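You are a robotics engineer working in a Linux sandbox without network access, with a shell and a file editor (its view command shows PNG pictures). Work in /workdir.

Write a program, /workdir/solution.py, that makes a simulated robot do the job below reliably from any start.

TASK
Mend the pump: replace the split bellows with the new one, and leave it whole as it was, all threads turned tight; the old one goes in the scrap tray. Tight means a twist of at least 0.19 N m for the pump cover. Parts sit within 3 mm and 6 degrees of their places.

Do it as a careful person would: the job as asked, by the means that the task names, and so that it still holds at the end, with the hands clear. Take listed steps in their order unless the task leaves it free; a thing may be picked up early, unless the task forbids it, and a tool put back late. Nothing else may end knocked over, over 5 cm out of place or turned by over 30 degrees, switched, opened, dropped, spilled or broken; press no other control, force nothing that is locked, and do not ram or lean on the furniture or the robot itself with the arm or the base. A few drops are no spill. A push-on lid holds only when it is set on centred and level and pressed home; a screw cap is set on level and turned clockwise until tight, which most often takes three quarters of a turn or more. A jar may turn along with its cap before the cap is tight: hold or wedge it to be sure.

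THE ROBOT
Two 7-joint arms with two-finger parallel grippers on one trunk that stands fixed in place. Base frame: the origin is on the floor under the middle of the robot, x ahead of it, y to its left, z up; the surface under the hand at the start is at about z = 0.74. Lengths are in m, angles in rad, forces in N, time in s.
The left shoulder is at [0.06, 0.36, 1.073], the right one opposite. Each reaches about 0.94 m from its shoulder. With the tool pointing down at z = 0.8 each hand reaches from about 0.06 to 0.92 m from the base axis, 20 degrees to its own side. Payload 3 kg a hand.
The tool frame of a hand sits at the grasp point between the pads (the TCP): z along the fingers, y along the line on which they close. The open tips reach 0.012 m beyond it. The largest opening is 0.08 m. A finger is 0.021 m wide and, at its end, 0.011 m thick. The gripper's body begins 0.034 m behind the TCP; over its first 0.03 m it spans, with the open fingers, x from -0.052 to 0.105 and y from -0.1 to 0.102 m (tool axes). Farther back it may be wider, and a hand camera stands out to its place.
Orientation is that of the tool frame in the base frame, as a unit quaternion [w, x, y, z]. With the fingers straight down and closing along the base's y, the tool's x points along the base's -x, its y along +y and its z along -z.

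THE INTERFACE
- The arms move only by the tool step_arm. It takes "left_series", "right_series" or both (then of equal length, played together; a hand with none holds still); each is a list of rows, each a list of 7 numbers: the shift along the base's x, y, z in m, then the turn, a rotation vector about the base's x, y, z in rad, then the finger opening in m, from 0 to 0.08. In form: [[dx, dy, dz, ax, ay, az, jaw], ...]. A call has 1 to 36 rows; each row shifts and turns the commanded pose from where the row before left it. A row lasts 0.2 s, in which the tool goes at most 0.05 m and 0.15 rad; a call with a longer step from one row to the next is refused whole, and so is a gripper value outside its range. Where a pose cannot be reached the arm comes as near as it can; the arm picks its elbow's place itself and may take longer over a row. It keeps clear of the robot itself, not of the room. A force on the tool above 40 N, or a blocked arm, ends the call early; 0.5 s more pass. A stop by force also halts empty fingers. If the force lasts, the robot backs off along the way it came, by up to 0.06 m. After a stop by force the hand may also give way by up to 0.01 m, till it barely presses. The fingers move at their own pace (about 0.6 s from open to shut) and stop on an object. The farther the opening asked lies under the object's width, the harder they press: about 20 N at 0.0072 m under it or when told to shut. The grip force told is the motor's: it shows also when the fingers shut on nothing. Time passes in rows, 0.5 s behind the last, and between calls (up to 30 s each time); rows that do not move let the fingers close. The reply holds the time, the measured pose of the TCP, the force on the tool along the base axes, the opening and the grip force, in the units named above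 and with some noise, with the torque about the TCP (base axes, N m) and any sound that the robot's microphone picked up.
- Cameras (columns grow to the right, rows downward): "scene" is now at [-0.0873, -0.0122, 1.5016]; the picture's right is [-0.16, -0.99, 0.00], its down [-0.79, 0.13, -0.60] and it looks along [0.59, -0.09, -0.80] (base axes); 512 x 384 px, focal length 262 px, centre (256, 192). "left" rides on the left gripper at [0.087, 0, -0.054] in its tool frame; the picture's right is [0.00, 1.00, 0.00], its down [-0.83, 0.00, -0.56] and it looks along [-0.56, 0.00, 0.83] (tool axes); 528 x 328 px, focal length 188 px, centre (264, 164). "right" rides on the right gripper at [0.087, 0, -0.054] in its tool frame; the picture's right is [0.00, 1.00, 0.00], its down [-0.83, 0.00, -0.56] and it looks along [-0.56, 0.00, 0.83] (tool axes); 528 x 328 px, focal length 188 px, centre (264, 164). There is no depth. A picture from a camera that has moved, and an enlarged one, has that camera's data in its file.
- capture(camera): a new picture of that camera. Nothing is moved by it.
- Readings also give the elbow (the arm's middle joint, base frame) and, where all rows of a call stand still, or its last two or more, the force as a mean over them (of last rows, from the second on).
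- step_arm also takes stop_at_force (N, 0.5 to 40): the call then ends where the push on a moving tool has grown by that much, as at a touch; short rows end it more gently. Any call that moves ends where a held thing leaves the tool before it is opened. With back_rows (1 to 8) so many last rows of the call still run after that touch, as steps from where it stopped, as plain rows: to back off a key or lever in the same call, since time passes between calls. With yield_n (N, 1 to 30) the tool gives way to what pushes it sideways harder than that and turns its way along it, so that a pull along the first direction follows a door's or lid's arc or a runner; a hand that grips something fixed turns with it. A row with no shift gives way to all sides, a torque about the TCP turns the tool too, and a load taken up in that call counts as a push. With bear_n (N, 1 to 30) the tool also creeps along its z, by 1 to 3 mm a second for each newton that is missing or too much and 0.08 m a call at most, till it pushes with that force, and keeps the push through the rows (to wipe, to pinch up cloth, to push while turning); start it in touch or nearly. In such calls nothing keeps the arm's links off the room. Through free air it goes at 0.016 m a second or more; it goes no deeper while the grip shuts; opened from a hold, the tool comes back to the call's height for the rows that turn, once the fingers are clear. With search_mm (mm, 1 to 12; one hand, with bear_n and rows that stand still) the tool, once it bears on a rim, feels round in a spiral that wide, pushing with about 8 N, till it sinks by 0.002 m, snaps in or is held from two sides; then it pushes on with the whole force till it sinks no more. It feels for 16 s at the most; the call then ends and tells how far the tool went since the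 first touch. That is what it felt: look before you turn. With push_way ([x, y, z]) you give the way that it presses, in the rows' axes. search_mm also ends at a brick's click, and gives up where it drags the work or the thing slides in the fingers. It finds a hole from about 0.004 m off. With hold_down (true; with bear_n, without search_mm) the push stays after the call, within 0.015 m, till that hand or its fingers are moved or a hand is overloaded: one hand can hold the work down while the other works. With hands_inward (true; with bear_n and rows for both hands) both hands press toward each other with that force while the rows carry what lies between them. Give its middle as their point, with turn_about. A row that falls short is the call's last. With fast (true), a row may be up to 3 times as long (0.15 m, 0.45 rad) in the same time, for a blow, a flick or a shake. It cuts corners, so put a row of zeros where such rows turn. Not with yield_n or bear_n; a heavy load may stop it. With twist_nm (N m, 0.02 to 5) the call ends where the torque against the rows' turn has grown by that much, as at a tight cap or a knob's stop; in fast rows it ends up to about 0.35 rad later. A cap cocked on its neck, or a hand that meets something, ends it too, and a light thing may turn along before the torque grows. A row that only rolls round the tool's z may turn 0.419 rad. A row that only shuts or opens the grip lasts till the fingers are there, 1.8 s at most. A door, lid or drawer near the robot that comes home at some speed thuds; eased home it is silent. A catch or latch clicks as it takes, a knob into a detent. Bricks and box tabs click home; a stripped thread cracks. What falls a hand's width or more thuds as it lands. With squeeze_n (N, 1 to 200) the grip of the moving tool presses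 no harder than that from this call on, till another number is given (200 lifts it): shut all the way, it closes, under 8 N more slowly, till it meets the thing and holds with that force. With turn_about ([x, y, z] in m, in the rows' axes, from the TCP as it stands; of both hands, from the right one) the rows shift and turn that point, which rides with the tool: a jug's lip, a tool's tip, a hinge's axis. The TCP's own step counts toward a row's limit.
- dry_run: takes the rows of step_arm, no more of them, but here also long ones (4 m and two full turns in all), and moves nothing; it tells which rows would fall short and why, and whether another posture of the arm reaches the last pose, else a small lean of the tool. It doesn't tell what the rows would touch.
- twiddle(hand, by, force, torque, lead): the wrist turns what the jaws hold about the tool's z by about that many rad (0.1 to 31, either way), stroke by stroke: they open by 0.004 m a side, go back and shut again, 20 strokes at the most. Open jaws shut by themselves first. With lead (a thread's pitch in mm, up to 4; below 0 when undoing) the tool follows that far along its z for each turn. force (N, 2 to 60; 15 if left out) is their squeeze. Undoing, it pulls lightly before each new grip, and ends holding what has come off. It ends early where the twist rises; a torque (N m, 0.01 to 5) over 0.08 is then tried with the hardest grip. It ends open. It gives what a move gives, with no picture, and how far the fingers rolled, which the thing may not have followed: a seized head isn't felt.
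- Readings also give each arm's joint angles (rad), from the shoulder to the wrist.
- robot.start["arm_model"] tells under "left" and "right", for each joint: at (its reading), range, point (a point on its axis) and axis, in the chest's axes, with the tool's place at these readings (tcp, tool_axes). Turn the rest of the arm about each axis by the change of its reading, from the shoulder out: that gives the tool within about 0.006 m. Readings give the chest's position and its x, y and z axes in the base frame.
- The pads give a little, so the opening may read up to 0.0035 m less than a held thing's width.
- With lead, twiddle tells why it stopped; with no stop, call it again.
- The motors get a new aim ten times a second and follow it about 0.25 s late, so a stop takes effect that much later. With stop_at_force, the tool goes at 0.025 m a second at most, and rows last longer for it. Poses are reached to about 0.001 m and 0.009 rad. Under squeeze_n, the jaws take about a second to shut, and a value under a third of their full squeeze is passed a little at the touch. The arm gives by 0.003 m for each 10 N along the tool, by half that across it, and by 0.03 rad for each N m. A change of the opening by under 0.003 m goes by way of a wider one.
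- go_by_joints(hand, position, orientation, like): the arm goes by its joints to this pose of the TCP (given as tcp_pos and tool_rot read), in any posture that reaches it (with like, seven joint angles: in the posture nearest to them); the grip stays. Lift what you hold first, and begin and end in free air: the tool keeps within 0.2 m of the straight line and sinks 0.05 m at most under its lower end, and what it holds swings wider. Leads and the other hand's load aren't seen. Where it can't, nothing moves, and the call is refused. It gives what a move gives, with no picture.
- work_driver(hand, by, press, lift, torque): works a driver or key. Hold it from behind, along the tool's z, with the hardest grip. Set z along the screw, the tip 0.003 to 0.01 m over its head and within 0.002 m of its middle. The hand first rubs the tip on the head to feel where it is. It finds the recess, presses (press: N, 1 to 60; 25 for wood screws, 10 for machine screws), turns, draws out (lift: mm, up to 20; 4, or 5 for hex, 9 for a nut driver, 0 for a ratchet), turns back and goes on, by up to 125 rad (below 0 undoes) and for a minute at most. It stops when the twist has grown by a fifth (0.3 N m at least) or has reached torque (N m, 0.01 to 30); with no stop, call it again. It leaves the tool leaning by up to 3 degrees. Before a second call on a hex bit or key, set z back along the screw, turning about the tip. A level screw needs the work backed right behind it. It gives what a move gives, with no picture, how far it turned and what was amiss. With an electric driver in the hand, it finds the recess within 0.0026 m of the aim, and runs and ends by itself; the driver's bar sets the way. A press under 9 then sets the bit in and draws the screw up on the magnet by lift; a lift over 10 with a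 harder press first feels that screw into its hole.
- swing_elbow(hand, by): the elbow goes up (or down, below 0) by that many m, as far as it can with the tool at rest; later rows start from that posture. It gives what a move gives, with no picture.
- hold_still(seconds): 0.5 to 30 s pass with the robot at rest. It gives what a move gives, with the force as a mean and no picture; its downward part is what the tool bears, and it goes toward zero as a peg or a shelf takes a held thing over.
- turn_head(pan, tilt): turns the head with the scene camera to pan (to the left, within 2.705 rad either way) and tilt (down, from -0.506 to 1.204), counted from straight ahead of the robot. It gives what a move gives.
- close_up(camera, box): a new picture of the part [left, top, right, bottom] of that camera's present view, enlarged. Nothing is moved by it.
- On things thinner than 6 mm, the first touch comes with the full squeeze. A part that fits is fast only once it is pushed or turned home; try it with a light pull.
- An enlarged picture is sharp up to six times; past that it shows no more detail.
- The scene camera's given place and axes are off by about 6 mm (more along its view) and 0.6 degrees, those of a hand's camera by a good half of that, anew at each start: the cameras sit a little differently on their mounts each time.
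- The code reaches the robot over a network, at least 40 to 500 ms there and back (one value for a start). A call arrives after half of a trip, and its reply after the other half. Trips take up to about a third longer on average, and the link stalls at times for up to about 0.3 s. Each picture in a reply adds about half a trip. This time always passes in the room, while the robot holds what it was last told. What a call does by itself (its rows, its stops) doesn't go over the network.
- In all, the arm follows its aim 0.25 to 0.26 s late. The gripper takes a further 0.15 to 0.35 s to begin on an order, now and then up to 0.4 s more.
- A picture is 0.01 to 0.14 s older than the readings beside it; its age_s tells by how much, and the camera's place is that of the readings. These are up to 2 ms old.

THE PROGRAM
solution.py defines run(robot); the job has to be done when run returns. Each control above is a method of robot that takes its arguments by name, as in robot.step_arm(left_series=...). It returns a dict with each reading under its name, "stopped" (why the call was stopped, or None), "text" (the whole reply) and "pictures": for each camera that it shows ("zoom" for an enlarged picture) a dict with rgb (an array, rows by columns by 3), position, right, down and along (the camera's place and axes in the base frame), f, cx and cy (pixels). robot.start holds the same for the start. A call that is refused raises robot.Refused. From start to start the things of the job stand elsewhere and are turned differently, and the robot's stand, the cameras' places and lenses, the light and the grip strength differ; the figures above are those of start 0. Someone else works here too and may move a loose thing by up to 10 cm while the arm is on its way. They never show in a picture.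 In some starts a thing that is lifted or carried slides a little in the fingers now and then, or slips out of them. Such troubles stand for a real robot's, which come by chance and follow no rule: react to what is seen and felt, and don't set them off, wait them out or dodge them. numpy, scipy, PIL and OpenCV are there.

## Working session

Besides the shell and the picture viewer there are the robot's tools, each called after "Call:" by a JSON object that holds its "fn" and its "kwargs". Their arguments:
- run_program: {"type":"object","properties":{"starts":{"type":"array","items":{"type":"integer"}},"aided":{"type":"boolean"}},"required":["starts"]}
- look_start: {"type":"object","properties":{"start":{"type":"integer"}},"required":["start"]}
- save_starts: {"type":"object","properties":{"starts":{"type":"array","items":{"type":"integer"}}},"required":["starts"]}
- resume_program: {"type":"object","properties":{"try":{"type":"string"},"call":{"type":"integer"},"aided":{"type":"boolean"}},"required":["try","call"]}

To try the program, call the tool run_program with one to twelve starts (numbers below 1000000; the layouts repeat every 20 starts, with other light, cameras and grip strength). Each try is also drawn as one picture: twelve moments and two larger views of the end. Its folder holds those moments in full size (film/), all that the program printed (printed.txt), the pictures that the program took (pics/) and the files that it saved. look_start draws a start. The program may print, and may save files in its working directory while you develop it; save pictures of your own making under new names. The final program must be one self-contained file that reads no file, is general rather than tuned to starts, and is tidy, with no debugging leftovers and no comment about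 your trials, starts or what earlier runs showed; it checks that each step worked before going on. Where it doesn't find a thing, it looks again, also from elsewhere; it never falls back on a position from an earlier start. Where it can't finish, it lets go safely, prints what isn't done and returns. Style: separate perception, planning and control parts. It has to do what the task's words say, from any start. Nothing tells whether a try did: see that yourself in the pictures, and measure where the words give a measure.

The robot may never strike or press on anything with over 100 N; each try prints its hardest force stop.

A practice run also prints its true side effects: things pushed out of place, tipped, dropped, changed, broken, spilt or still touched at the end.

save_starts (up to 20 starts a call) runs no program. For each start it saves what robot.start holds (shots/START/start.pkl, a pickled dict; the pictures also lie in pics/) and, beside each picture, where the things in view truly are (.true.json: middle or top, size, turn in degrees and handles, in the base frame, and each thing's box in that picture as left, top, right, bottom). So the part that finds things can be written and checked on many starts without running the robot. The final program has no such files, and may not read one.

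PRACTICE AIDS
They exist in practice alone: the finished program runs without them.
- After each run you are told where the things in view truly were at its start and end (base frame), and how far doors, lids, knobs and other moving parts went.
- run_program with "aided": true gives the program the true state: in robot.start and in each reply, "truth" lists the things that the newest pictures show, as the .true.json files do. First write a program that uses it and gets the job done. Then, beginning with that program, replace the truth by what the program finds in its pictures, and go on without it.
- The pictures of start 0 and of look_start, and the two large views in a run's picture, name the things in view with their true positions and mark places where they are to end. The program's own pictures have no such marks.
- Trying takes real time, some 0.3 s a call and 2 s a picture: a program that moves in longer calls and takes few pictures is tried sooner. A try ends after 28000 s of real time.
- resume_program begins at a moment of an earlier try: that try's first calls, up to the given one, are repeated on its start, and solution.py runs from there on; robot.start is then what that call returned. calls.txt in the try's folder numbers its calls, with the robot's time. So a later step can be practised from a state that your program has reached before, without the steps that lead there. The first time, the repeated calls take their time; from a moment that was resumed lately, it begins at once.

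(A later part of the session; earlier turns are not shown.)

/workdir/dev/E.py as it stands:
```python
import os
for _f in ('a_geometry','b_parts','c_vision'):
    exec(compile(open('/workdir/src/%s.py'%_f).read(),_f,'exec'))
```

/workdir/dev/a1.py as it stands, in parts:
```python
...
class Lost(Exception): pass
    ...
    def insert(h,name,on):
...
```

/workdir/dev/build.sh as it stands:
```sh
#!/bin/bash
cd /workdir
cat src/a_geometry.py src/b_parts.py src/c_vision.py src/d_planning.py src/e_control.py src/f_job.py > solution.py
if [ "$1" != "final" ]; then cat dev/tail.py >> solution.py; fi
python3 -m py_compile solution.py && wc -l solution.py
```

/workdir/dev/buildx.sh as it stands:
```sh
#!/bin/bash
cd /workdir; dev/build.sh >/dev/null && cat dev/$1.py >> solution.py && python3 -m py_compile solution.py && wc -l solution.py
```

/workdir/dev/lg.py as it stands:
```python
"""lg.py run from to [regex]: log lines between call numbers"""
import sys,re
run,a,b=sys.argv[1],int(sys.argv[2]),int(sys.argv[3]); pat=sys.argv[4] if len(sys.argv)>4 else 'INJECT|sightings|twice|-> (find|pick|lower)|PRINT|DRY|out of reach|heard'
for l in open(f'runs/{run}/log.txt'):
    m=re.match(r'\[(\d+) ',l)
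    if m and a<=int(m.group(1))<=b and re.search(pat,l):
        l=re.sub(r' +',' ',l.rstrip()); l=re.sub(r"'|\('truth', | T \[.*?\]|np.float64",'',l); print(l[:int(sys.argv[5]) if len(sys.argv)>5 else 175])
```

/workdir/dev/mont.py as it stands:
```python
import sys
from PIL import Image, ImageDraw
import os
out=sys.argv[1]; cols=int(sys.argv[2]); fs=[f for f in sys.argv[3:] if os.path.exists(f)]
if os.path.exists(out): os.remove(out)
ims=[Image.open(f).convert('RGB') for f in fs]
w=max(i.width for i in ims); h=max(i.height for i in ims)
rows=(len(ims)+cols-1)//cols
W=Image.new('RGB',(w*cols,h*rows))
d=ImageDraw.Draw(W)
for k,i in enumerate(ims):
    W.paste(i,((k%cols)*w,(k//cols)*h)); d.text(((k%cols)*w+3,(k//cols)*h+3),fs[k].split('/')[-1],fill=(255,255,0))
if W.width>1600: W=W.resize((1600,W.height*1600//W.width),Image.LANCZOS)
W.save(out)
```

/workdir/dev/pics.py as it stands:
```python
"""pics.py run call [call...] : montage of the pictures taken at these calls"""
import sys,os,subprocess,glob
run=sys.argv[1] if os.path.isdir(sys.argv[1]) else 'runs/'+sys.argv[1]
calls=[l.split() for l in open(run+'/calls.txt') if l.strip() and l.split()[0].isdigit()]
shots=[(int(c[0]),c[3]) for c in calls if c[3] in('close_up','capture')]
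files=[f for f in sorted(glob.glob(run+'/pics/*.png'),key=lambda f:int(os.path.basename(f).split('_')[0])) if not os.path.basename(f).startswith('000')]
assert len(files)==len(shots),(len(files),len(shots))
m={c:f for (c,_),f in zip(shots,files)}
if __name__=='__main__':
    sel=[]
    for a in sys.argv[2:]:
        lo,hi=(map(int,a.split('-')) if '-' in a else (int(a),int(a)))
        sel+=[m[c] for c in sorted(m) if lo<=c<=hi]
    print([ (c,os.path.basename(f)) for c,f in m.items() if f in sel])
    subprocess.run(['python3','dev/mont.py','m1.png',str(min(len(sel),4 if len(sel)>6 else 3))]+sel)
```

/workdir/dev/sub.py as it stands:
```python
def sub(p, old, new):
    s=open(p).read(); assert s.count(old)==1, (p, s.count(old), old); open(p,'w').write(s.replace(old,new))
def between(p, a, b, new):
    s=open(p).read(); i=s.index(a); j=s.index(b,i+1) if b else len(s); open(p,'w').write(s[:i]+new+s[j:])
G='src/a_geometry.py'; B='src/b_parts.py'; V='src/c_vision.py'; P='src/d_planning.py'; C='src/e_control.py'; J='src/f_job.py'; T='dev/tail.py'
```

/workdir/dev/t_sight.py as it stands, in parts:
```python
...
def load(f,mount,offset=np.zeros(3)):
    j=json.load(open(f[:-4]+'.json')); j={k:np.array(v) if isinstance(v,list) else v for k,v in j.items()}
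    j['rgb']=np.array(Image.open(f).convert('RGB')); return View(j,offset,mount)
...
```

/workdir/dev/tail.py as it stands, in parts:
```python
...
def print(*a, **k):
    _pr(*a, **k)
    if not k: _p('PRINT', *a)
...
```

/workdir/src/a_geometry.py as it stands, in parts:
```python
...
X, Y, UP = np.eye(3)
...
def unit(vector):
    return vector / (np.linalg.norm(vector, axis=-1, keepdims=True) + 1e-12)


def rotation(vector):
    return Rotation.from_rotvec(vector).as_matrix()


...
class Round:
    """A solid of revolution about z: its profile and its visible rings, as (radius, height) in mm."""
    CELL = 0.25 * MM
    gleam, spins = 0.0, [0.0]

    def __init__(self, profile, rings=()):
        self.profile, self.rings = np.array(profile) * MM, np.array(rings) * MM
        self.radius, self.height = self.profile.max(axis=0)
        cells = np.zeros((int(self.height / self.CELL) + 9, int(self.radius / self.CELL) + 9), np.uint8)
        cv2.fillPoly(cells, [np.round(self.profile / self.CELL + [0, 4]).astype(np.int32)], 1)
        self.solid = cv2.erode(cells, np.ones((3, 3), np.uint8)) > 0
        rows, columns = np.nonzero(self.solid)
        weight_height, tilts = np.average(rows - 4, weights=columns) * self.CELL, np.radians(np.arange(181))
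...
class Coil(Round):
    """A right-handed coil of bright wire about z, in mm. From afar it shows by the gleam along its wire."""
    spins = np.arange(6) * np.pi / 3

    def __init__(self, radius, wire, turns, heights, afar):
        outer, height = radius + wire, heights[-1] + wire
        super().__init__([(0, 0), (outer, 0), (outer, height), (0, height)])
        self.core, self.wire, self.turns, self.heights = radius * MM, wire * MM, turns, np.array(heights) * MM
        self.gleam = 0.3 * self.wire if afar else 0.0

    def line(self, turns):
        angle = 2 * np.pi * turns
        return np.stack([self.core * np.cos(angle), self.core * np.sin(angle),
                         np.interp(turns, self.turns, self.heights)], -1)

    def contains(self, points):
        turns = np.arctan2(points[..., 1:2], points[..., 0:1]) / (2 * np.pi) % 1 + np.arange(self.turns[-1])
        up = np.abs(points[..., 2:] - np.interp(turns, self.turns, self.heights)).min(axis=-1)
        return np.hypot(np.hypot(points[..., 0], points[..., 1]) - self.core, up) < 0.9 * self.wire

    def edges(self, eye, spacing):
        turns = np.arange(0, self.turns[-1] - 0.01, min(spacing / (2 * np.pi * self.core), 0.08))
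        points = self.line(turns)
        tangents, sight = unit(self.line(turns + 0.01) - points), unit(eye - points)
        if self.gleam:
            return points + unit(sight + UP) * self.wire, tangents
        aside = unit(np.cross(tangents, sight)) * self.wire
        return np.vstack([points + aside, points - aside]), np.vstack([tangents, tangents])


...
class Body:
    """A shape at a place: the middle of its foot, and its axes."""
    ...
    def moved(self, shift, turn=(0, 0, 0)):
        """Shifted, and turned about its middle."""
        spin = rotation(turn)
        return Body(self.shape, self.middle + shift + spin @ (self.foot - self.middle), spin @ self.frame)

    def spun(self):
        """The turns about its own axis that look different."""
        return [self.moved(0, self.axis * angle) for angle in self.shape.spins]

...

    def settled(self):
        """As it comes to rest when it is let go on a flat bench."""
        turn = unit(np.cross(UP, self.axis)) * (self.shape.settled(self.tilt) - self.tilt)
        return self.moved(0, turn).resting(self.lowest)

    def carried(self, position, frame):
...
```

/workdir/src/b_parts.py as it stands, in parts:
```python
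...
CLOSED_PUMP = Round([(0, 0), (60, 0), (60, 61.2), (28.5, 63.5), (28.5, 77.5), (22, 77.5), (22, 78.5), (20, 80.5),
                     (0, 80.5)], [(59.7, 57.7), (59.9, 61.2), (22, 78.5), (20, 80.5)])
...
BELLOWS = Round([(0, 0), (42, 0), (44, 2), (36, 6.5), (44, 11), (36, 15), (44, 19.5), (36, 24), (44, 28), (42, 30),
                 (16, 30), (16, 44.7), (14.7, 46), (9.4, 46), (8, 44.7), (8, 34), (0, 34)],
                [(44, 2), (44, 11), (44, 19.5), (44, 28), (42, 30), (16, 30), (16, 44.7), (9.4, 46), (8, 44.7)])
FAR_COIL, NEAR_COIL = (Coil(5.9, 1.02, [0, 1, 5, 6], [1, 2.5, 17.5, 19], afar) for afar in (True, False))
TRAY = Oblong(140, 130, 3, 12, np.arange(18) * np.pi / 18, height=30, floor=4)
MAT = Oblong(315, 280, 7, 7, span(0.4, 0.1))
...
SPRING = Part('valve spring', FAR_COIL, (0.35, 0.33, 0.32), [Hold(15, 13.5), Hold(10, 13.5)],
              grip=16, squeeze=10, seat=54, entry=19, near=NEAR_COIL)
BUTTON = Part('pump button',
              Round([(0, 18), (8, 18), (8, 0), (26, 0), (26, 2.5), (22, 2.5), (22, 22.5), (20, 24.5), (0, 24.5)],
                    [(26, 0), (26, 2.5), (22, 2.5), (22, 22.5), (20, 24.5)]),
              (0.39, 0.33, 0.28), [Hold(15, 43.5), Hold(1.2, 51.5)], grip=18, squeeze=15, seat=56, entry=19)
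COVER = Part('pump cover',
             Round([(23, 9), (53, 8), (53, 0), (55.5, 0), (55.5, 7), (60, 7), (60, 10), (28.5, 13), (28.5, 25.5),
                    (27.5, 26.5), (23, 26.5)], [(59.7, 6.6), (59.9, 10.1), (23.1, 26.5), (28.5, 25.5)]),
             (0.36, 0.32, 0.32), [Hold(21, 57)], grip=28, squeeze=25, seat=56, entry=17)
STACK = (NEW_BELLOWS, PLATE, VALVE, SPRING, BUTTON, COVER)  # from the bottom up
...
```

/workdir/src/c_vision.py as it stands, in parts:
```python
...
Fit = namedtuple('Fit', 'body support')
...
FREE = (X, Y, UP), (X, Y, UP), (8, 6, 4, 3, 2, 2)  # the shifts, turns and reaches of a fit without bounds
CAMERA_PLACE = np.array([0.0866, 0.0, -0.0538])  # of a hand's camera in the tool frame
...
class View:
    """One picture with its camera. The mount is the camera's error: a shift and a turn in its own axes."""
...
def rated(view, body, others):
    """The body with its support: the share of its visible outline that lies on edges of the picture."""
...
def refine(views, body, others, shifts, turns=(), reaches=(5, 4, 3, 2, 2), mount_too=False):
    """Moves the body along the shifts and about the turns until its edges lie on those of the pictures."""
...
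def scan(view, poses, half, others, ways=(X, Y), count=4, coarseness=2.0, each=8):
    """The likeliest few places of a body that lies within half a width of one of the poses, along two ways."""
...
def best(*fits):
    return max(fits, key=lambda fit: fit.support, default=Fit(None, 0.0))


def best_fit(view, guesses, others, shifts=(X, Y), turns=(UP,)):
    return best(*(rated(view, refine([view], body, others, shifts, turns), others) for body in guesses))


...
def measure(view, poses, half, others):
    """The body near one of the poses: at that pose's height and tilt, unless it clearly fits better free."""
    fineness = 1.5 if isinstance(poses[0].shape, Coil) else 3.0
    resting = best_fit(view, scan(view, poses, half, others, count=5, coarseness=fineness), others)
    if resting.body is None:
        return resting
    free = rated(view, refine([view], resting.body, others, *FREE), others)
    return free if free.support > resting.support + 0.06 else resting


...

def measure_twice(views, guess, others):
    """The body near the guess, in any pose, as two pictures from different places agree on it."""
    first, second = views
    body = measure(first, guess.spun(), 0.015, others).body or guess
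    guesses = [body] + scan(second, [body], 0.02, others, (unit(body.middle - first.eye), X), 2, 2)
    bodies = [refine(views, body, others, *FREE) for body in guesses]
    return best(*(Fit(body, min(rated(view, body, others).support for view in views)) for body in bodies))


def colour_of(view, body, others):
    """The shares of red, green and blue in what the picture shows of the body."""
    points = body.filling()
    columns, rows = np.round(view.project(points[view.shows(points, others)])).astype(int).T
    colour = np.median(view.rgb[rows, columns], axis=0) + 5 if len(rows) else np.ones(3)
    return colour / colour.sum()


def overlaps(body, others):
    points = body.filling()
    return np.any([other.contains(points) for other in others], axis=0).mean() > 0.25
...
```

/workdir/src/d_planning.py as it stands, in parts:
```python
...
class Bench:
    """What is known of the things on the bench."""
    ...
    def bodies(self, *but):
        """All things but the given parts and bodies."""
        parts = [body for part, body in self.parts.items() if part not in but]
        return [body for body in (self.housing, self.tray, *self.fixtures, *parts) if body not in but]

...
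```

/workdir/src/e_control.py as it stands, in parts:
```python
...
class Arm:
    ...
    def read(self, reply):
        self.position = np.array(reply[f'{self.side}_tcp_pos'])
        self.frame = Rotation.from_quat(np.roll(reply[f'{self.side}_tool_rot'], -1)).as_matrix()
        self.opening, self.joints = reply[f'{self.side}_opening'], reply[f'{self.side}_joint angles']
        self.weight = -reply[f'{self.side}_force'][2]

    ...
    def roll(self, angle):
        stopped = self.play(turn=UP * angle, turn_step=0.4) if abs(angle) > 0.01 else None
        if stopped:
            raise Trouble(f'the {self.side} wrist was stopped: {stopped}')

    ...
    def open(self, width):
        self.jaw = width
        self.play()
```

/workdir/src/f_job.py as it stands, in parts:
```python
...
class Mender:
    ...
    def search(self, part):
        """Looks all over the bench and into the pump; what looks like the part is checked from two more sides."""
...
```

```bash
cd /workdir && cat > dev/views.py <<'E'
import sys,os,glob,json,re,pickle,time
exec(open('/workdir/dev/E.py').read()); exec(open('/workdir/src/d_planning.py').read())
class Run:
    def __init__(s,name):
        s.dir=run='/workdir/runs/'+name
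        calls=[l.split() for l in open(run+'/calls.txt') if l.strip() and l.split()[0].isdigit()]
        shots=[int(c[0]) for c in calls if c[3] in('close_up','capture')]
        files=[f for f in sorted(glob.glob(run+'/pics/*.png'),key=lambda f:int(os.path.basename(f).split('_')[0])) if not os.path.basename(f).startswith('000')]
        s.files=dict(zip(shots,files)); s.log=open(run+'/log.txt').read()
        s.mount=np.array(re.search(r'calibrate .* mount \[(.*?)\]',s.log).group(1).split(),float)/1000
        st=pickle.load(open('/workdir/shots/%s/start.pkl'%name.split('start')[1],'rb'))
        s.offset=st['pictures']['right']['position']-np.array(st['right_tcp_pos'])-Rotation.from_quat(np.roll(st['right_tool_rot'],-1)).as_matrix()@CAMERA_PLACE
    def view(s,call):
        f=s.files[call]; p={k:np.array(v) if isinstance(v,list) else v for k,v in json.load(open(f[:-4]+'.json')).items()}
        p['rgb']=cv2.imread(f)[:,:,::-1].copy(); return View(p,s.offset,s.mount)
    def bench(s,gone):
        h=[float(x) for x in re.search(r'calibrate \((\S+) (\S+) (\S+)',s.log).groups()]
        b=Bench(Body(CLOSED_PUMP,h),Body(MAT,[h[0],h[1]-0.24,0.74]),Body(TRAY,[h[0],h[1]+0.3,0.74]),Body(BELLOWS,[h[0]+0.2,h[1]+0.3,0.74]))
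        for p in gone: del b.parts[p]
        return b
def fb(b): return b and '(%.4f %.4f %.4f t%.0f)'%(*b.middle,np.degrees(b.tilt))
E
python3 dev/lg.py 022_start3 1 600 'twice|-> search' 170
```

```text
[125 264] measure_twice (0.5856 -0.1292 0.7775 tilt 11.5) sup 0.02 colour [0.36 0.33 0.3 ] 2.7s
[129 269] measure_twice (0.5904 -0.0264 0.7591 tilt 88.9) sup 0.00 colour [0.33 0.33 0.33] 0.2s
[141 329] measure_twice (0.5868 -0.2081 0.7411 tilt 0.5) sup 0.49 colour [0.34 0.33 0.32] 3.6s
[145 335] measure_twice (0.5864 -0.2081 0.7407 tilt 1.5) sup 0.64 colour [0.34 0.33 0.32] 3.1s
[145 335] -> search ([0.5866, -0.2082, 0.7507], tilt 1, [0.587, -0.209, 0.75], 0))
[178 511] measure_twice (0.6310 -0.1712 0.7556 tilt 114.9) sup 0.73 colour [0.53 0.37 0.1 ] 2.0s
[178 511] -> search ([0.631, -0.1843, 0.7495], tilt 115, [0.631, -0.184, 0.749], 115))
[236 652] measure_twice (0.5854 -0.2960 0.7451 tilt 55.6) sup 0.65 colour [0.54 0.37 0.09] 2.1s
[236 652] -> search ([0.5886, -0.3075, 0.7533], tilt 56, [0.588, -0.308, 0.754], 55))
[449 1062] measure_twice (0.6144 -0.1104 0.7951 tilt 90.9) sup 0.51 colour [0.35 0.32 0.33] 3.6s
[449 1062] -> search ([0.6171, -0.1008, 0.7949], tilt 91, [0.617, -0.1, 0.795], 90))
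```

```bash
cd /workdir && cat > /tmp/t2.py <<'E'
exec(open('/workdir/dev/views.py').read())
def tilted(b,tilt): return b.moved(0, unit(np.cross(UP, b.axis)) * (tilt - b.tilt))
def measure_twice2(views, guess, others):
    def agreed(body, *freedom):
        body = refine(views, body, others, *freedom)
        return Fit(body, min(rated(view, body, others).support for view in views))
    first, second = views
    fits = []
    fine = 1.5 if isinstance(guess.shape, Coil) else 3
    for tilt in [t for t in np.unique(guess.shape.rests) if abs(t-guess.tilt)<1.0]+[guess.tilt]:
        for body in scan(first, tilted(guess,tilt).spun(), 0.015, others, count=2, coarseness=fine, each=1):
            for body in scan(second, [body], 0.03, others, (unit(body.middle - first.eye), X), 1, fine):
                fits.append(agreed(body,(X, Y, UP), (UP,)))
                print('      ',fb(fits[-1].body),round(fits[-1].support,2))
    level = best(*fits)
    free = agreed(level.body,*FREE)
    return free if free.support > level.support + 0.05 else level
def G(shape,foot,tilt,bear):
    return Body(shape,foot,rotation(UP*np.radians(bear))@rotation(Y*np.radians(tilt)))
cases=[('028_start3',146,148,G(FAR_COIL,(0.5992,-0.1976,0.7338),5.6,180),(COVER,BUTTON,SPRING),(0.595,-0.199,0.75)),
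('028_start9',116,118,G(FAR_COIL,(0.5240,-0.0582,0.8032),45.3,180),(COVER,BUTTON,SPRING),(0.52,-0.059,0.798)),
('028_start9',120,122,G(FAR_COIL,(0.5217,-0.058,0.8004),34.6,180),(COVER,BUTTON,SPRING),(0.52,-0.059,0.798)),
('028_start3',134,136,G(FAR_COIL,(0.5902,-0.1234,0.7789),17.7,180),(COVER,BUTTON,SPRING),None),
('022_start3',139,141,G(FAR_COIL,(0.588,-0.2081,0.738),4,180),(COVER,BUTTON,SPRING),(0.587,-0.209,0.75)),
('022_start3',447,449,G(FAR_COIL,(0.6144,-0.1104,0.797),85,74),(COVER,BUTTON,SPRING),(0.617,-0.1,0.795)),
]
for n,a,b,g,gone,truth in cases:
    r=Run(n); views=[r.view(a),r.view(b)]; others=r.bench(gone).bodies()
    t=time.time(); f=measure_twice2(views,g,others); print(n,fb(f.body),round(f.support,2),truth,round(time.time()-t,1))
E
python3 /tmp/t2.py
```

```text
       (0.5955 -0.1982 0.7502 t0) 0.53
       (0.5950 -0.1982 0.7514 t0) 0.5
       (0.5967 -0.1983 0.7497 t6) 0.35
       (0.5966 -0.1983 0.7498 t6) 0.37
028_start3 (0.5955 -0.1982 0.7502 t0) 0.53 (0.595, -0.199, 0.75) 1.8
       (0.5191 -0.0581 0.7992 t0) 0.57
       (0.5190 -0.0583 0.7978 t0) 0.54
       (0.5210 -0.0574 0.7994 t90) 0.18
       (0.5253 -0.0578 0.7979 t90) 0.16
       (0.5227 -0.0582 0.8025 t45) 0.37
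       (0.5226 -0.0585 0.8027 t45) 0.39
028_start9 (0.5191 -0.0581 0.7992 t0) 0.57 (0.52, -0.059, 0.798) 3.1
       (0.5196 -0.0582 0.7985 t0) 0.57
       (0.5199 -0.0582 0.7988 t0) 0.54
       (0.5227 -0.0578 0.7973 t90) 0.17
       (0.5263 -0.0580 0.7968 t90) 0.14
       (0.5250 -0.0583 0.7980 t35) 0.49
       (0.5250 -0.0583 0.7982 t35) 0.48
028_start9 (0.5196 -0.0582 0.7985 t0) 0.57 (0.52, -0.059, 0.798) 3.0
       (0.5913 -0.1275 0.7752 t0) 0.0
       (0.5917 -0.1269 0.7751 t0) 0.0
       (0.5933 -0.1268 0.7748 t18) 0.0
       (0.5901 -0.1269 0.7793 t18) 0.36
028_start3 (0.5901 -0.1269 0.7793 t18) 0.36 None 1.2
       (0.5873 -0.2082 0.7498 t0) 0.47
       (0.5868 -0.2082 0.7501 t0) 0.53
       (0.5875 -0.2082 0.7502 t4) 0.37
       (0.5882 -0.2083 0.7503 t4) 0.37
022_start3 (0.5868 -0.2082 0.7501 t0) 0.53 (0.587, -0.209, 0.75) 1.6
       (0.6169 -0.1006 0.7948 t90) 0.49
       (0.6164 -0.0999 0.7945 t90) 0.43
       (0.6175 -0.1007 0.7947 t85) 0.54
       (0.6145 -0.0998 0.7933 t85) 0.32
022_start3 (0.6175 -0.1007 0.7947 t85) 0.54 (0.617, -0.1, 0.795) 2.6
```

```bash
cd /workdir && cat > /tmp/ed.py <<'E'
import sys; sys.path.insert(0,'/workdir/dev')
from sub import *
between(V,"def measure_twice(","def colour_of(",'''def measure_twice(views, guess, others):
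    """The body near the guess as two pictures agree on it: as on a flat floor, unless it clearly fits better aslant."""
    def agreed(body, *freedom):
        body = refine(views, body, others, *(freedom or ((X, Y, UP), (UP, body.axis))))
        return Fit(body, min(rated(view, body, others).support for view in views))

    def likeliest(pose):
        (first, second), fineness = views, guess.shape.fineness
        bodies = scan(first, pose.spun(), 0.015, others, count=2, coarseness=fineness, each=1)
        bodies = [scan(second, [body], 0.03, others, (unit(body.middle - first.eye), X), 1, fineness) for body in bodies]
        fit = best(Fit(pose, 0.0), *map(agreed, sum(bodies, [])))
        return best(*map(agreed, fit.body.spun()))

    level = best(*(likeliest(guess.tilted(tilt)) for tilt in np.unique(guess.shape.rests)))
    aslant = best(*(agreed(body, *FREE) for body in (level.body, likeliest(guess).body)))
    return aslant if aslant.support > level.support + 0.05 else level


''')
sub(V,"""    fineness = 1.5 if isinstance(poses[0].shape, Coil) else 3.0
    resting = best_fit(view, scan(view, poses, half, others, count=5, coarseness=fineness), others)
""","""    resting = best_fit(view, scan(view, poses, half, others, count=5, coarseness=poses[0].shape.fineness), others)
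""")
sub(G,"    gleam, spins = 0.0, [0.0]\n","    gleam, spins, fineness = 0.0, [0.0], 3.0  # fineness: the step in pixels in which it is looked for\n")
sub(G,"    spins = np.arange(6) * np.pi / 3\n","    spins, fineness = np.arange(6) * np.pi / 3, 1.5\n")
sub(G,"""    def settled(self):
        \"\"\"As it comes to rest when it is let go on a flat bench.\"\"\"
        turn = unit(np.cross(UP, self.axis)) * (self.shape.settled(self.tilt) - self.tilt)
        return self.moved(0, turn).resting(self.lowest)
""","""    def tilted(self, tilt):
        return self.moved(0, unit(np.cross(UP, self.axis) + 1e-9 * Y) * (tilt - self.tilt))

    def settled(self):
        \"\"\"As it comes to rest when it is let go on a flat bench.\"\"\"
        return self.tilted(self.shape.settled(self.tilt)).resting(self.lowest)
""")
E
python3 /tmp/ed.py; sed -i 's/f=measure_twice2(/f=measure_twice(/' /tmp/t2.py; python3 /tmp/t2.py; python3 - <<'E'
exec(open('/workdir/dev/E.py').read())
for p in STACK: print(p.name, np.round(np.degrees(np.unique(p.shape.rests))))
print(unit(np.cross(UP,UP)+1e-9*Y))
E
```

```text
028_start3 (0.5956 -0.1982 0.7500 t0) 0.54 (0.595, -0.199, 0.75) 8.2
028_start9 (0.5193 -0.0580 0.8002 t180) 0.69 (0.52, -0.059, 0.798) 11.5
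028_start9 (0.5194 -0.0582 0.8004 t180) 0.68 (0.52, -0.059, 0.798) 11.4
028_start3 (0.5878 -0.1272 0.7835 t180) 0.21 None 8.6
022_start3 (0.5867 -0.2082 0.7503 t0) 0.51 (0.587, -0.209, 0.75) 7.5
022_start3 (0.6176 -0.1007 0.7947 t86) 0.56 (0.617, -0.1, 0.795) 12.1
new bellows [  0.  90. 150. 180.]
pressure plate [  0. 180.]
vent valve [  0.  55.  90. 115. 180.]
valve spring [  0.  90. 180.]
pump button [  0. 102. 180.]
pump cover [  0. 180.]
[0.       0.999001 0.      ]
```

```bash
cd /workdir && cat > /tmp/t3.py <<'E'
exec(open('/tmp/t2.py').read().split('for n,a,b,g,gone,truth in cases')[0])
for n,a,b,g,gone,truth in [cases[0],cases[1],cases[4]]:
    r=Run(n); views=[r.view(a),r.view(b)]; others=r.bench(gone).bodies()
    print(n)
    for spin in range(0,360,30):
        b0=Body(FAR_COIL,np.array(truth)-0.01*UP,rotation(UP*np.radians(spin)))
        out=[]
        for v in views:
            f=best_fit(v,scan(v,[b0],0.003,others,count=2,coarseness=1.5),others,turns=()); out.append('%s %.2f'%(fb(f.body),f.support))
        bb=refine(views,f.body,others,(X,Y,UP),(UP,UP))
        print(spin,*out,'both',fb(bb),[round(rated(v,bb,others).support,2) for v in views],round(np.degrees(np.arctan2(bb.frame[1,0],bb.frame[0,0]))))
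E
python3 /tmp/t3.py
```

```text
028_start3
0 (0.5961 -0.1981 0.7500 t0) 0.67 (0.5955 -0.1985 0.7500 t0) 0.67 both (0.5951 -0.1982 0.7512 t0) [0.52, 0.55] -9
30 (0.5962 -0.1981 0.7500 t0) 0.66 (0.5957 -0.1985 0.7500 t0) 0.63 both (0.5955 -0.1982 0.7510 t0) [0.57, 0.45] 21
60 (0.5964 -0.1981 0.7500 t0) 0.62 (0.5958 -0.1986 0.7500 t0) 0.59 both (0.5955 -0.1982 0.7511 t0) [0.54, 0.43] 49
90 (0.5965 -0.1980 0.7500 t0) 0.57 (0.5960 -0.1987 0.7500 t0) 0.57 both (0.5955 -0.1982 0.7515 t0) [0.53, 0.4] 79
120 (0.5950 -0.1986 0.7500 t0) 0.54 (0.5944 -0.1982 0.7500 t0) 0.57 both (0.5946 -0.1982 0.7500 t0) [0.42, 0.54] 130
150 (0.5952 -0.1986 0.7500 t0) 0.57 (0.5946 -0.1983 0.7500 t0) 0.60 both (0.5947 -0.1982 0.7502 t0) [0.45, 0.55] 157
180 (0.5953 -0.1985 0.7500 t0) 0.58 (0.5947 -0.1983 0.7500 t0) 0.64 both (0.5950 -0.1982 0.7500 t0) [0.48, 0.57] -174
210 (0.5955 -0.1985 0.7500 t0) 0.62 (0.5949 -0.1983 0.7500 t0) 0.71 both (0.5948 -0.1982 0.7505 t0) [0.45, 0.64] -145
240 (0.5956 -0.1984 0.7500 t0) 0.67 (0.5949 -0.1984 0.7500 t0) 0.75 both (0.5949 -0.1982 0.7506 t0) [0.49, 0.63] -116
270 (0.5956 -0.1983 0.7500 t0) 0.69 (0.5951 -0.1984 0.7500 t0) 0.77 both (0.5955 -0.1982 0.7499 t0) [0.59, 0.55] -90
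300 (0.5958 -0.1983 0.7500 t0) 0.69 (0.5952 -0.1984 0.7500 t0) 0.73 both (0.5955 -0.1982 0.7501 t0) [0.62, 0.51] -63
330 (0.5959 -0.1982 0.7500 t0) 0.70 (0.5953 -0.1985 0.7500 t0) 0.70 both (0.5952 -0.1982 0.7508 t0) [0.59, 0.53] -36
028_start9
0 (0.5200 -0.0580 0.7980 t0) 0.58 (0.5198 -0.0584 0.7980 t0) 0.65 both (0.5191 -0.0581 0.7992 t0) [0.57, 0.65] -2
30 (0.5203 -0.0580 0.7980 t0) 0.56 (0.5200 -0.0584 0.7980 t0) 0.63 both (0.5192 -0.0581 0.7994 t0) [0.55, 0.63] 27
60 (0.5205 -0.0580 0.7980 t0) 0.56 (0.5202 -0.0585 0.7980 t0) 0.60 both (0.5193 -0.0582 0.7996 t0) [0.53, 0.59] 56
90 (0.5207 -0.0580 0.7980 t0) 0.54 (0.5204 -0.0586 0.7980 t0) 0.61 both (0.5194 -0.0581 0.7998 t0) [0.52, 0.55] 89
120 (0.5186 -0.0585 0.7980 t0) 0.57 (0.5206 -0.0586 0.7980 t0) 0.56 both (0.5195 -0.0582 0.8000 t0) [0.52, 0.55] 119
150 (0.5188 -0.0585 0.7980 t0) 0.57 (0.5186 -0.0582 0.7980 t0) 0.59 both (0.5189 -0.0583 0.7977 t0) [0.54, 0.59] 161
180 (0.5190 -0.0584 0.7980 t0) 0.56 (0.5188 -0.0582 0.7980 t0) 0.61 both (0.5190 -0.0583 0.7978 t0) [0.54, 0.61] -169
210 (0.5192 -0.0583 0.7980 t0) 0.58 (0.5189 -0.0582 0.7980 t0) 0.66 both (0.5190 -0.0582 0.7981 t0) [0.57, 0.66] -139
240 (0.5193 -0.0583 0.7980 t0) 0.61 (0.5191 -0.0582 0.7980 t0) 0.68 both (0.5190 -0.0582 0.7984 t0) [0.57, 0.68] -112
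270 (0.5195 -0.0582 0.7980 t0) 0.61 (0.5193 -0.0582 0.7980 t0) 0.68 both (0.5191 -0.0581 0.7985 t0) [0.57, 0.69] -85
300 (0.5196 -0.0581 0.7980 t0) 0.60 (0.5194 -0.0583 0.7980 t0) 0.68 both (0.5191 -0.0581 0.7987 t0) [0.58, 0.68] -57
330 (0.5197 -0.0581 0.7980 t0) 0.60 (0.5196 -0.0584 0.7980 t0) 0.68 both (0.5191 -0.0581 0.7990 t0) [0.6, 0.68] -30
022_start3
0 (0.5877 -0.2082 0.7500 t0) 0.64 (0.5871 -0.2085 0.7500 t0) 0.66 both (0.5868 -0.2082 0.7511 t0) [0.54, 0.49] -11
30 (0.5879 -0.2081 0.7500 t0) 0.64 (0.5872 -0.2085 0.7500 t0) 0.63 both (0.5871 -0.2082 0.7509 t0) [0.55, 0.42] 19
60 (0.5880 -0.2081 0.7500 t0) 0.59 (0.5874 -0.2086 0.7500 t0) 0.59 both (0.5872 -0.2082 0.7511 t0) [0.53, 0.39] 49
90 (0.5881 -0.2080 0.7500 t0) 0.57 (0.5876 -0.2087 0.7500 t0) 0.56 both (0.5869 -0.2081 0.7519 t0) [0.44, 0.38] 80
120 (0.5883 -0.2080 0.7500 t0) 0.53 (0.5860 -0.2083 0.7500 t0) 0.56 both (0.5863 -0.2082 0.7499 t0) [0.39, 0.52] 129
150 (0.5868 -0.2086 0.7500 t0) 0.55 (0.5862 -0.2083 0.7500 t0) 0.59 both (0.5864 -0.2082 0.7500 t0) [0.43, 0.54] 156
180 (0.5870 -0.2085 0.7500 t0) 0.57 (0.5863 -0.2083 0.7500 t0) 0.62 both (0.5867 -0.2082 0.7498 t0) [0.47, 0.53] -176
210 (0.5871 -0.2085 0.7500 t0) 0.61 (0.5864 -0.2083 0.7500 t0) 0.69 both (0.5866 -0.2082 0.7502 t0) [0.45, 0.6] -146
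240 (0.5872 -0.2084 0.7500 t0) 0.65 (0.5865 -0.2083 0.7500 t0) 0.74 both (0.5868 -0.2082 0.7501 t0) [0.52, 0.55] -118
270 (0.5873 -0.2083 0.7500 t0) 0.67 (0.5866 -0.2084 0.7500 t0) 0.75 both (0.5873 -0.2082 0.7496 t0) [0.61, 0.48] -91
300 (0.5874 -0.2083 0.7500 t0) 0.68 (0.5867 -0.2084 0.7500 t0) 0.73 both (0.5873 -0.2082 0.7498 t0) [0.62, 0.47] -64
330 (0.5875 -0.2082 0.7500 t0) 0.66 (0.5869 -0.2085 0.7500 t0) 0.70 both (0.5871 -0.2082 0.7504 t0) [0.59, 0.46] -37
```

```bash
cd /workdir && cat > /tmp/ed.py <<'E'
import sys; sys.path.insert(0,'/workdir/dev')
from sub import *
between(V,"def measure_twice(","def colour_of(",'''def measure_twice(views, guess, others):
    """The body near the guess as two pictures agree on it: as on a flat floor, unless it clearly fits better aslant."""
    (first, second), fineness = views, guess.shape.fineness

    def placed(pose):
        return [body for flat in scan(first, pose.spun(), 0.015, others, count=2, coarseness=fineness, each=1)
                for body in scan(second, [flat], 0.03, others, (unit(flat.middle - first.eye), X), 1, fineness)]

    def agreed(body, *freedom):
        body = refine(views, body, others, *freedom)
        return Fit(body, min(best_fit(view, [body], others).support for view in views))

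    level = best(Fit(guess, 0.0), *(agreed(body, (X, Y, UP), (UP, body.axis))
                                    for tilt in np.unique(guess.shape.rests) for body in placed(guess.tilted(tilt))))
    aslant = best(*(agreed(body, *FREE) for body in [level.body] + placed(guess)))
    return aslant if aslant.support > level.support + 0.05 else level


''')
E
python3 /tmp/ed.py; python3 /tmp/t2.py; cat /tmp/t.py | head -40
```

```text
028_start3 (0.5955 -0.1982 0.7501 t0) 0.69 (0.595, -0.199, 0.75) 4.5
028_start9 (0.5193 -0.0580 0.8008 t180) 0.69 (0.52, -0.059, 0.798) 6.5
028_start9 (0.5196 -0.0582 0.7985 t0) 0.57 (0.52, -0.059, 0.798) 6.6
028_start3 (0.5879 -0.1272 0.7853 t180) 0.18 None 4.0
022_start3 (0.5874 -0.2082 0.7497 t0) 0.67 (0.587, -0.209, 0.75) 4.5
022_start3 (0.6175 -0.1008 0.7947 t86) 0.56 (0.617, -0.1, 0.795) 5.3
import time
for f in ('a_geometry','b_parts','c_vision','d_planning'): exec(compile(open('/workdir/src/%s.py'%f).read(),f,'exec'))
pump=Body(CLOSED_PUMP,[0.53,-0.12,0.75]); b=Bench(pump,Body(MAT,[0.535,-0.36,0.74]),Body(TRAY,[0.46,0.11,0.74]),Body(BELLOWS,[0.63,0.13,0.74]))
def show(part,body):
    b.parts[part]=body
    t=time.time(); p=next(ranked(b,pick_options(part,body),(-2.6,2.6)),None)
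    if p is None: print(part.name,'tilt %.0f'%np.degrees(body.tilt),'NONE %.1fs'%(time.time()-t)); return
    w=ways_down(p.load); up=w[0][1]; tl=angle_between(up,p.load.grip.axis)
    print(part.name,'tilt %.0f'%np.degrees(body.tilt),'hold',part.holds.index(p.load.hold),'usual',is_usual(p.load),'lean %.0f cam dz %.2f head %.1f'%(np.degrees(angle_between(p.frame[:,2],-UP)),p.frame[2,0],heading(p.frame)),'z %.1f'%((p.position[2]-.74)*1e3),'put lean %.0f tilt %.0f -> %.0f'%(np.degrees(angle_between(up,-UP)),np.degrees(tl),np.degrees(part.shape.settled(tl))),'%.1fs'%(time.time()-t))
for part in STACK[:0:-1]+(OLD_BELLOWS,):
    t=time.time(); print(len(loads_for(part)),'loads %.1fs'%(time.time()-t)); show(part,b.parts[part]); del b.parts[part]
for part in STACK:
    for r in np.unique(part.shape.rests):
        show(part,Body(part.shape,[0.5,-0.38,0.74],rotation(X*r)).resting(0.74))
    del b.parts[part]
for tl in (30,60,90,120,150):
    body=Body(BELLOWS,[0,0,0],rotation(X*np.radians(tl))); body=body.moved([0.53,-0.135,0]-body.middle).resting(0.755); show(OLD_BELLOWS,body); del b.parts[OLD_BELLOWS];show(NEW_BELLOWS,body); del b.parts[NEW_BELLOWS]
```

```bash
cd /workdir && dev/buildx.sh x_drop
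```

```text
1631 solution.py
```

Call:
{"fn": "run_program", "kwargs": {"starts": [3,9], "aided": true}}

```text
start 3: the program ran to its end; ended at 1344 s after 480 calls; force stops 0; side effects: none; picture: runs/029_start3/film.png
truly, at the start (base frame, m): new bellows middle [0.702, 0.114, 0.763], turned 7.0 degrees; pump button middle [0.63, -0.07, 0.818], turned -90.0 degrees; pump cover middle [0.63, -0.07, 0.814], turned -90.0 degrees; scrap tray top [0.56, 0.207, 0.744], turned -98.0 degrees; pump lid housing middle [0.62, -0.07, 0.779], turned -90.0 degrees; scrap tray middle [0.56, 0.207, 0.755], turned -98.0 degrees
truly, at the end (base frame, m): new bellows middle [0.632, -0.07, 0.778], turned 7.0 degrees; pressure plate middle [0.632, -0.069, 0.792], turned -90.0 degrees; vent valve middle [0.595, -0.179, 0.754], turned -2.0 degrees; valve spring middle [0.592, -0.206, 0.75], turned -89.0 degrees; pump button middle [0.731, -0.24, 0.752], turned -89.0 degrees; pump cover middle [0.711, -0.36, 0.753], turned 69.0 degrees; split bellows middle [0.558, 0.208, 0.767], turned -89.0 degrees; scrap tray top [0.56, 0.207, 0.744], turned -98.0 degrees; spare stopper middle [0.6, -0.6, 0.755], turned 90.0 degrees; cream spares box left inner wall middle [0.607, -0.722, 0.741], turned to 0.0 degrees (shut 90.0, open 0.0); scrap tray middle [0.56, 0.207, 0.755], turned -98.0 degrees; cream spares box left wall top middle [0.607, -0.754, 0.741], turned to 0.0 degrees (shut 90.0, open 0.0); cream spares box left front ear middle [0.524, -0.797, 0.741], turned to -0.0 degrees (shut 90.0, open 0.0)
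truly, parts that move: cream spares box left inner wall turns from 90 (shut) to 0 (open) degrees: 0 at the start, 0 to 0 on the way, 0 at the end; cream spares box left wall top turns from 90 (shut) to 0 (open) degrees: 0 at the start, 0 to 0 on the way, 0 at the end; cream spares box left front ear turns from 90 (shut) to 0 (open) degrees: -0 at the start, -0 to -0 on the way, -0 at the end; cream spares box left back ear turns from 90 (shut) to 0 (open) degrees: 0 at the start, 0 to 0 on the way, 0 at the end; cream spares box left outer wall turns from 90 (shut) to 0 (open) degrees: -0 at the start, -0 to -0 on the way, -0 at the end; cream spares box left lid wing turns from 90 (shut) to 0 (open) degrees: 0 at the start, 0 to 0 on the way, 0 at the end; cream spares box front wall turns from 90 (shut) to 0 (open) degrees: 0 at the start, 0 to 0 on the way, 0 at the end; cream spares box back wall turns from 90 (shut) to 0 (open) degrees: -0 at the start, -0 to -0 on the way, -0 at the end
Once more: injected drop of the valve spring.
Once more: injected drop of the vent valve.
Once more: injected drop of the vent valve.
Gave up: the vent valve is not to be found. Not done: put the vent valve in; put the valve spring in; put the pump button in; put the pump cover in; screw the cover tight; see that the split bellows still lies in the tray.

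start 9: the program ran to its end; ended at 460 s after 228 calls; force stops 0; side effects: none; picture: runs/029_start9/film.png
truly, at the start (base frame, m): new bellows middle [0.644, 0.166, 0.763], turned 109.0 degrees; pump button middle [0.53, -0.02, 0.818], turned -90.0 degrees; pump cover middle [0.53, -0.02, 0.814], turned -90.0 degrees; scrap tray top [0.482, 0.26, 0.744], turned -90.0 degrees; scrap tray middle [0.482, 0.26, 0.755], turned -90.0 degrees; leaflet middle [0.876, -0.017, 0.873], turned -81.0 degrees; pump lid housing middle [0.52, -0.02, 0.779], turned -90.0 degrees
truly, at the end (base frame, m): new bellows middle [0.644, 0.166, 0.763], turned 109.0 degrees; pressure plate middle [0.529, -0.02, 0.792], turned -87.0 degrees; vent valve middle [0.529, -0.02, 0.807], turned -88.0 degrees; valve spring middle [0.519, -0.067, 0.798], turned -79.0 degrees; pump button middle [0.63, -0.2, 0.752], turned -89.0 degrees; pump cover middle [0.62, -0.32, 0.753], turned 66.0 degrees; split bellows middle [0.529, -0.019, 0.778], turned -88.0 degrees; scrap tray top [0.482, 0.26, 0.744], turned -90.0 degrees; spare stopper middle [0.5, -0.55, 0.755], turned 90.0 degrees; cream spares box left inner wall middle [0.507, -0.672, 0.741], turned to 0.0 degrees (shut 90.0, open 0.0); cream spares box left wall top middle [0.507, -0.704, 0.741], turned to 0.0 degrees (shut 90.0, open 0.0); scrap tray middle [0.482, 0.26, 0.755], turned -90.0 degrees; cream spares box left front ear middle [0.424, -0.747, 0.741], turned to -0.0 degrees (shut 90.0, open 0.0); cream spares box left outer wall middle [0.507, -0.737, 0.741], turned to -0.0 degrees (shut 90.0, open 0.0); cream spares box left back ear middle [0.589, -0.747, 0.741], turned to 0.0 degrees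 (shut 90.0, open 0.0)
truly, parts that move: cream spares box left inner wall turns from 90 (shut) to 0 (open) degrees: 0 at the start, 0 to 0 on the way, 0 at the end; cream spares box left wall top turns from 90 (shut) to 0 (open) degrees: 0 at the start, 0 to 0 on the way, 0 at the end; cream spares box left front ear turns from 90 (shut) to 0 (open) degrees: -0 at the start, -0 to -0 on the way, -0 at the end; cream spares box left outer wall turns from 90 (shut) to 0 (open) degrees: -0 at the start, -0 to -0 on the way, -0 at the end; cream spares box left back ear turns from 90 (shut) to 0 (open) degrees: 0 at the start, 0 to 0 on the way, 0 at the end; cream spares box left lid wing turns from 90 (shut) to 0 (open) degrees: 0 at the start, 0 to 0 on the way, 0 at the end
Once more: injected drop of the valve spring.
Once more: the valve spring is not before the fingers.
Once more: the valve spring is not before the fingers.
Once more: the valve spring is not before the fingers.
Once more: the valve spring could not be taken up.
Once more: the valve spring could not be taken up.
Once more: the valve spring could not be taken up.
Once more: the valve spring could not be taken up.
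Gave up: the valve spring could not be taken up. Not done: take the valve spring off; take the vent valve off; take the pressure plate off; put the split bellows in the scrap tray; put the new bellows in; put the pressure plate in; put the vent valve in; put the valve spring in; put the pump button in; put the pump cover in; screw the cover tight; see that the split bellows still lies in the tray.
```

```bash
cd /workdir && n=$(grep INJECT runs/029_start3/log.txt | tail -1 | sed 's/\[\([0-9]*\).*/\1/'); python3 dev/lg.py 029_start3 $n 480 'INJECT|sightings|twice|measure |-> (find|pick|lower)|PRINT|DRY' 190 | head -14; echo; python3 dev/lg.py 029_start9 114 190 'INJECT|twice|measure |-> (find|pick|lower)|DRY|PRINT|step' 170 | head -40
```

```text
[356 699] -> pick (op, 0.0068, hold, 0, grip, (-0.0001 -0.0000 0.0257 tilt 179.8), rot, [0.0, -0.0, 0.0])
[356 699] INJECT vent valve from bench row 4 of 9
[358 705] PRINT Once more: injected drop of the vent valve.
[363 710] measure (0.5550 -0.3108 0.7397 tilt 0.0) sup 0.02 d [11.1 9.3 0. ] 0.8s
[365 712] sightings 80 poses at [ 0.5 -0.33 0.75]: [] 5.2s
[367 720] sightings 80 poses at [ 0.63 -0.33 0.75]: [] 4.9s
[369 727] sightings 80 poses at [ 0.5 -0.2 0.75]: [] 4.3s
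[371 734] sightings 80 poses at [ 0.5 -0.46 0.75]: [] 5.5s
[373 742] sightings 80 poses at [ 0.63 -0.2 0.75]: [] 5.3s
[375 750] sightings 80 poses at [ 0.63 -0.46 0.75]: [] 5.2s
[377 758] sightings 80 poses at [ 0.76 -0.33 0.75]: [] 5.3s
[379 765] sightings 80 poses at [ 0.76 -0.2 0.75]: [] 4.4s
[381 772] sightings 80 poses at [ 0.5 -0.07 0.75]: [] 3.9s
[383 780] sightings 80 poses at [ 0.76 -0.46 0.75]: [] 4.9s

[114 204] measure None sup 0.00 d None 0.1s
[114 204] measure None sup 0.00 d None 0.1s
[122 244] measure_twice (0.5160 -0.0678 0.8092 tilt 170.0) sup 0.67 colour [0.41 0.32 0.27] 6.6s
[123 244] -> find ([0.5164, -0.0661, 0.7994], tilt 10, [0.516, -0.066, 0.797], 10))
[124 244] DRY every row is in reach
[127 256] measure (0.5112 -0.0653 0.7895 tilt 10.0) sup 0.59 d [-5.3 -0.9 0. ] 1.9s
[131 263] measure None sup 0.00 d None 0.2s
[131 263] PRINT Once more: the valve spring is not before the fingers.
[136 269] measure (0.5161 -0.0643 0.7895 tilt 10.0) sup 0.67 d [-0.7 0.1 0. ] 1.2s
[137 269] -> find ([0.5157, -0.066, 0.7994], tilt 10, [0.516, -0.066, 0.797], 10))
[138 269] DRY every row is in reach
[141 276] measure (0.5120 -0.0649 0.7895 tilt 10.0) sup 0.57 d [-3.9 -0.7 0. ] 2.2s
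[144 282] measure (0.5152 -0.0647 0.7895 tilt 10.0) sup 0.44 d [3.5 0.2 0. ] 1.0s
[144 282] PRINT Once more: the valve spring is not before the fingers.
[149 289] measure (0.5157 -0.0643 0.7895 tilt 10.0) sup 0.66 d [-0.4 0. 0. ] 1.1s
[150 289] -> find ([0.5152, -0.066, 0.7994], tilt 10, [0.516, -0.066, 0.797], 10))
[151 289] DRY every row is in reach
[154 295] measure (0.5110 -0.0650 0.7895 tilt 10.0) sup 0.58 d [-4.5 -0.8 0. ] 2.0s
[157 301] measure None sup 0.00 d None 0.2s
[157 301] PRINT Once more: the valve spring is not before the fingers.
[162 307] measure (0.5157 -0.0642 0.7895 tilt 10.0) sup 0.65 d [0. 0.1 0. ] 1.1s
[163 307] -> find ([0.5153, -0.0659, 0.7994], tilt 10, [0.516, -0.066, 0.797], 10))
[164 307] DRY every row is in reach
[167 314] measure (0.5116 -0.0648 0.7895 tilt 10.0) sup 0.54 d [-3.9 -0.6 0. ] 2.1s
[170 320] measure (0.5064 -0.0653 0.7895 tilt 10.0) sup 0.54 d [-5.1 -0.5 0. ] 1.2s
[177 335] PRINT Once more: the valve spring could not be taken up.
[182 341] measure (0.5182 -0.0637 0.7870 tilt 7.8) sup 0.62 d [11.6 2.8 -1.3] 1.3s
[183 341] -> find ([0.5178, -0.065, 0.7969], tilt 8, [0.517, -0.065, 0.798], 8))
[184 341] DRY every row is in reach
[187 354] measure (0.5179 -0.0642 0.7870 tilt 7.8) sup 0.61 d [-0.2 -0.5 0. ] 2.8s
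[189 359] measure (0.5187 -0.0638 0.7870 tilt 7.8) sup 0.57 d [0.7 0.3 0. ] 2.8s
```

```bash
cd /workdir && python3 dev/pics.py 029_start3 373; cp m1.png m2.png; python3 dev/pics.py 029_start9 182-200;  python3 dev/lg.py 029_start9 184 200 'measure |-> (find|pick|lower)|DRY|PRINT|step' 220 | head -40
```

```text
[(373, '421_zoom.png')]
[(182, '216_zoom.png'), (183, '217_zoom.png'), (187, '222_zoom.png'), (189, '224_zoom.png'), (197, '233_zoom.png'), (198, '234_zoom.png'), (200, '236_zoom.png')]
[184 341] DRY every row is in reach
[187 354] measure (0.5179 -0.0642 0.7870 tilt 7.8) sup 0.61 d [-0.2 -0.5 0. ] 2.8s
[189 359] measure (0.5187 -0.0638 0.7870 tilt 7.8) sup 0.57 d [0.7 0.3 0. ] 2.8s
[192 370] PRINT Once more: the valve spring could not be taken up.
[197 376] measure (0.5182 -0.0645 0.7865 tilt 5.2) sup 0.65 d [0.1 2.3 0.7] 1.1s
[198 376] -> find ([0.5178, -0.0653, 0.7964], tilt 5, [0.517, -0.066, 0.798], 6))
[200 391] measure (0.5192 -0.0647 0.7865 tilt 5.2) sup 0.56 d [ 1. -0.2 0. ] 2.6s
```

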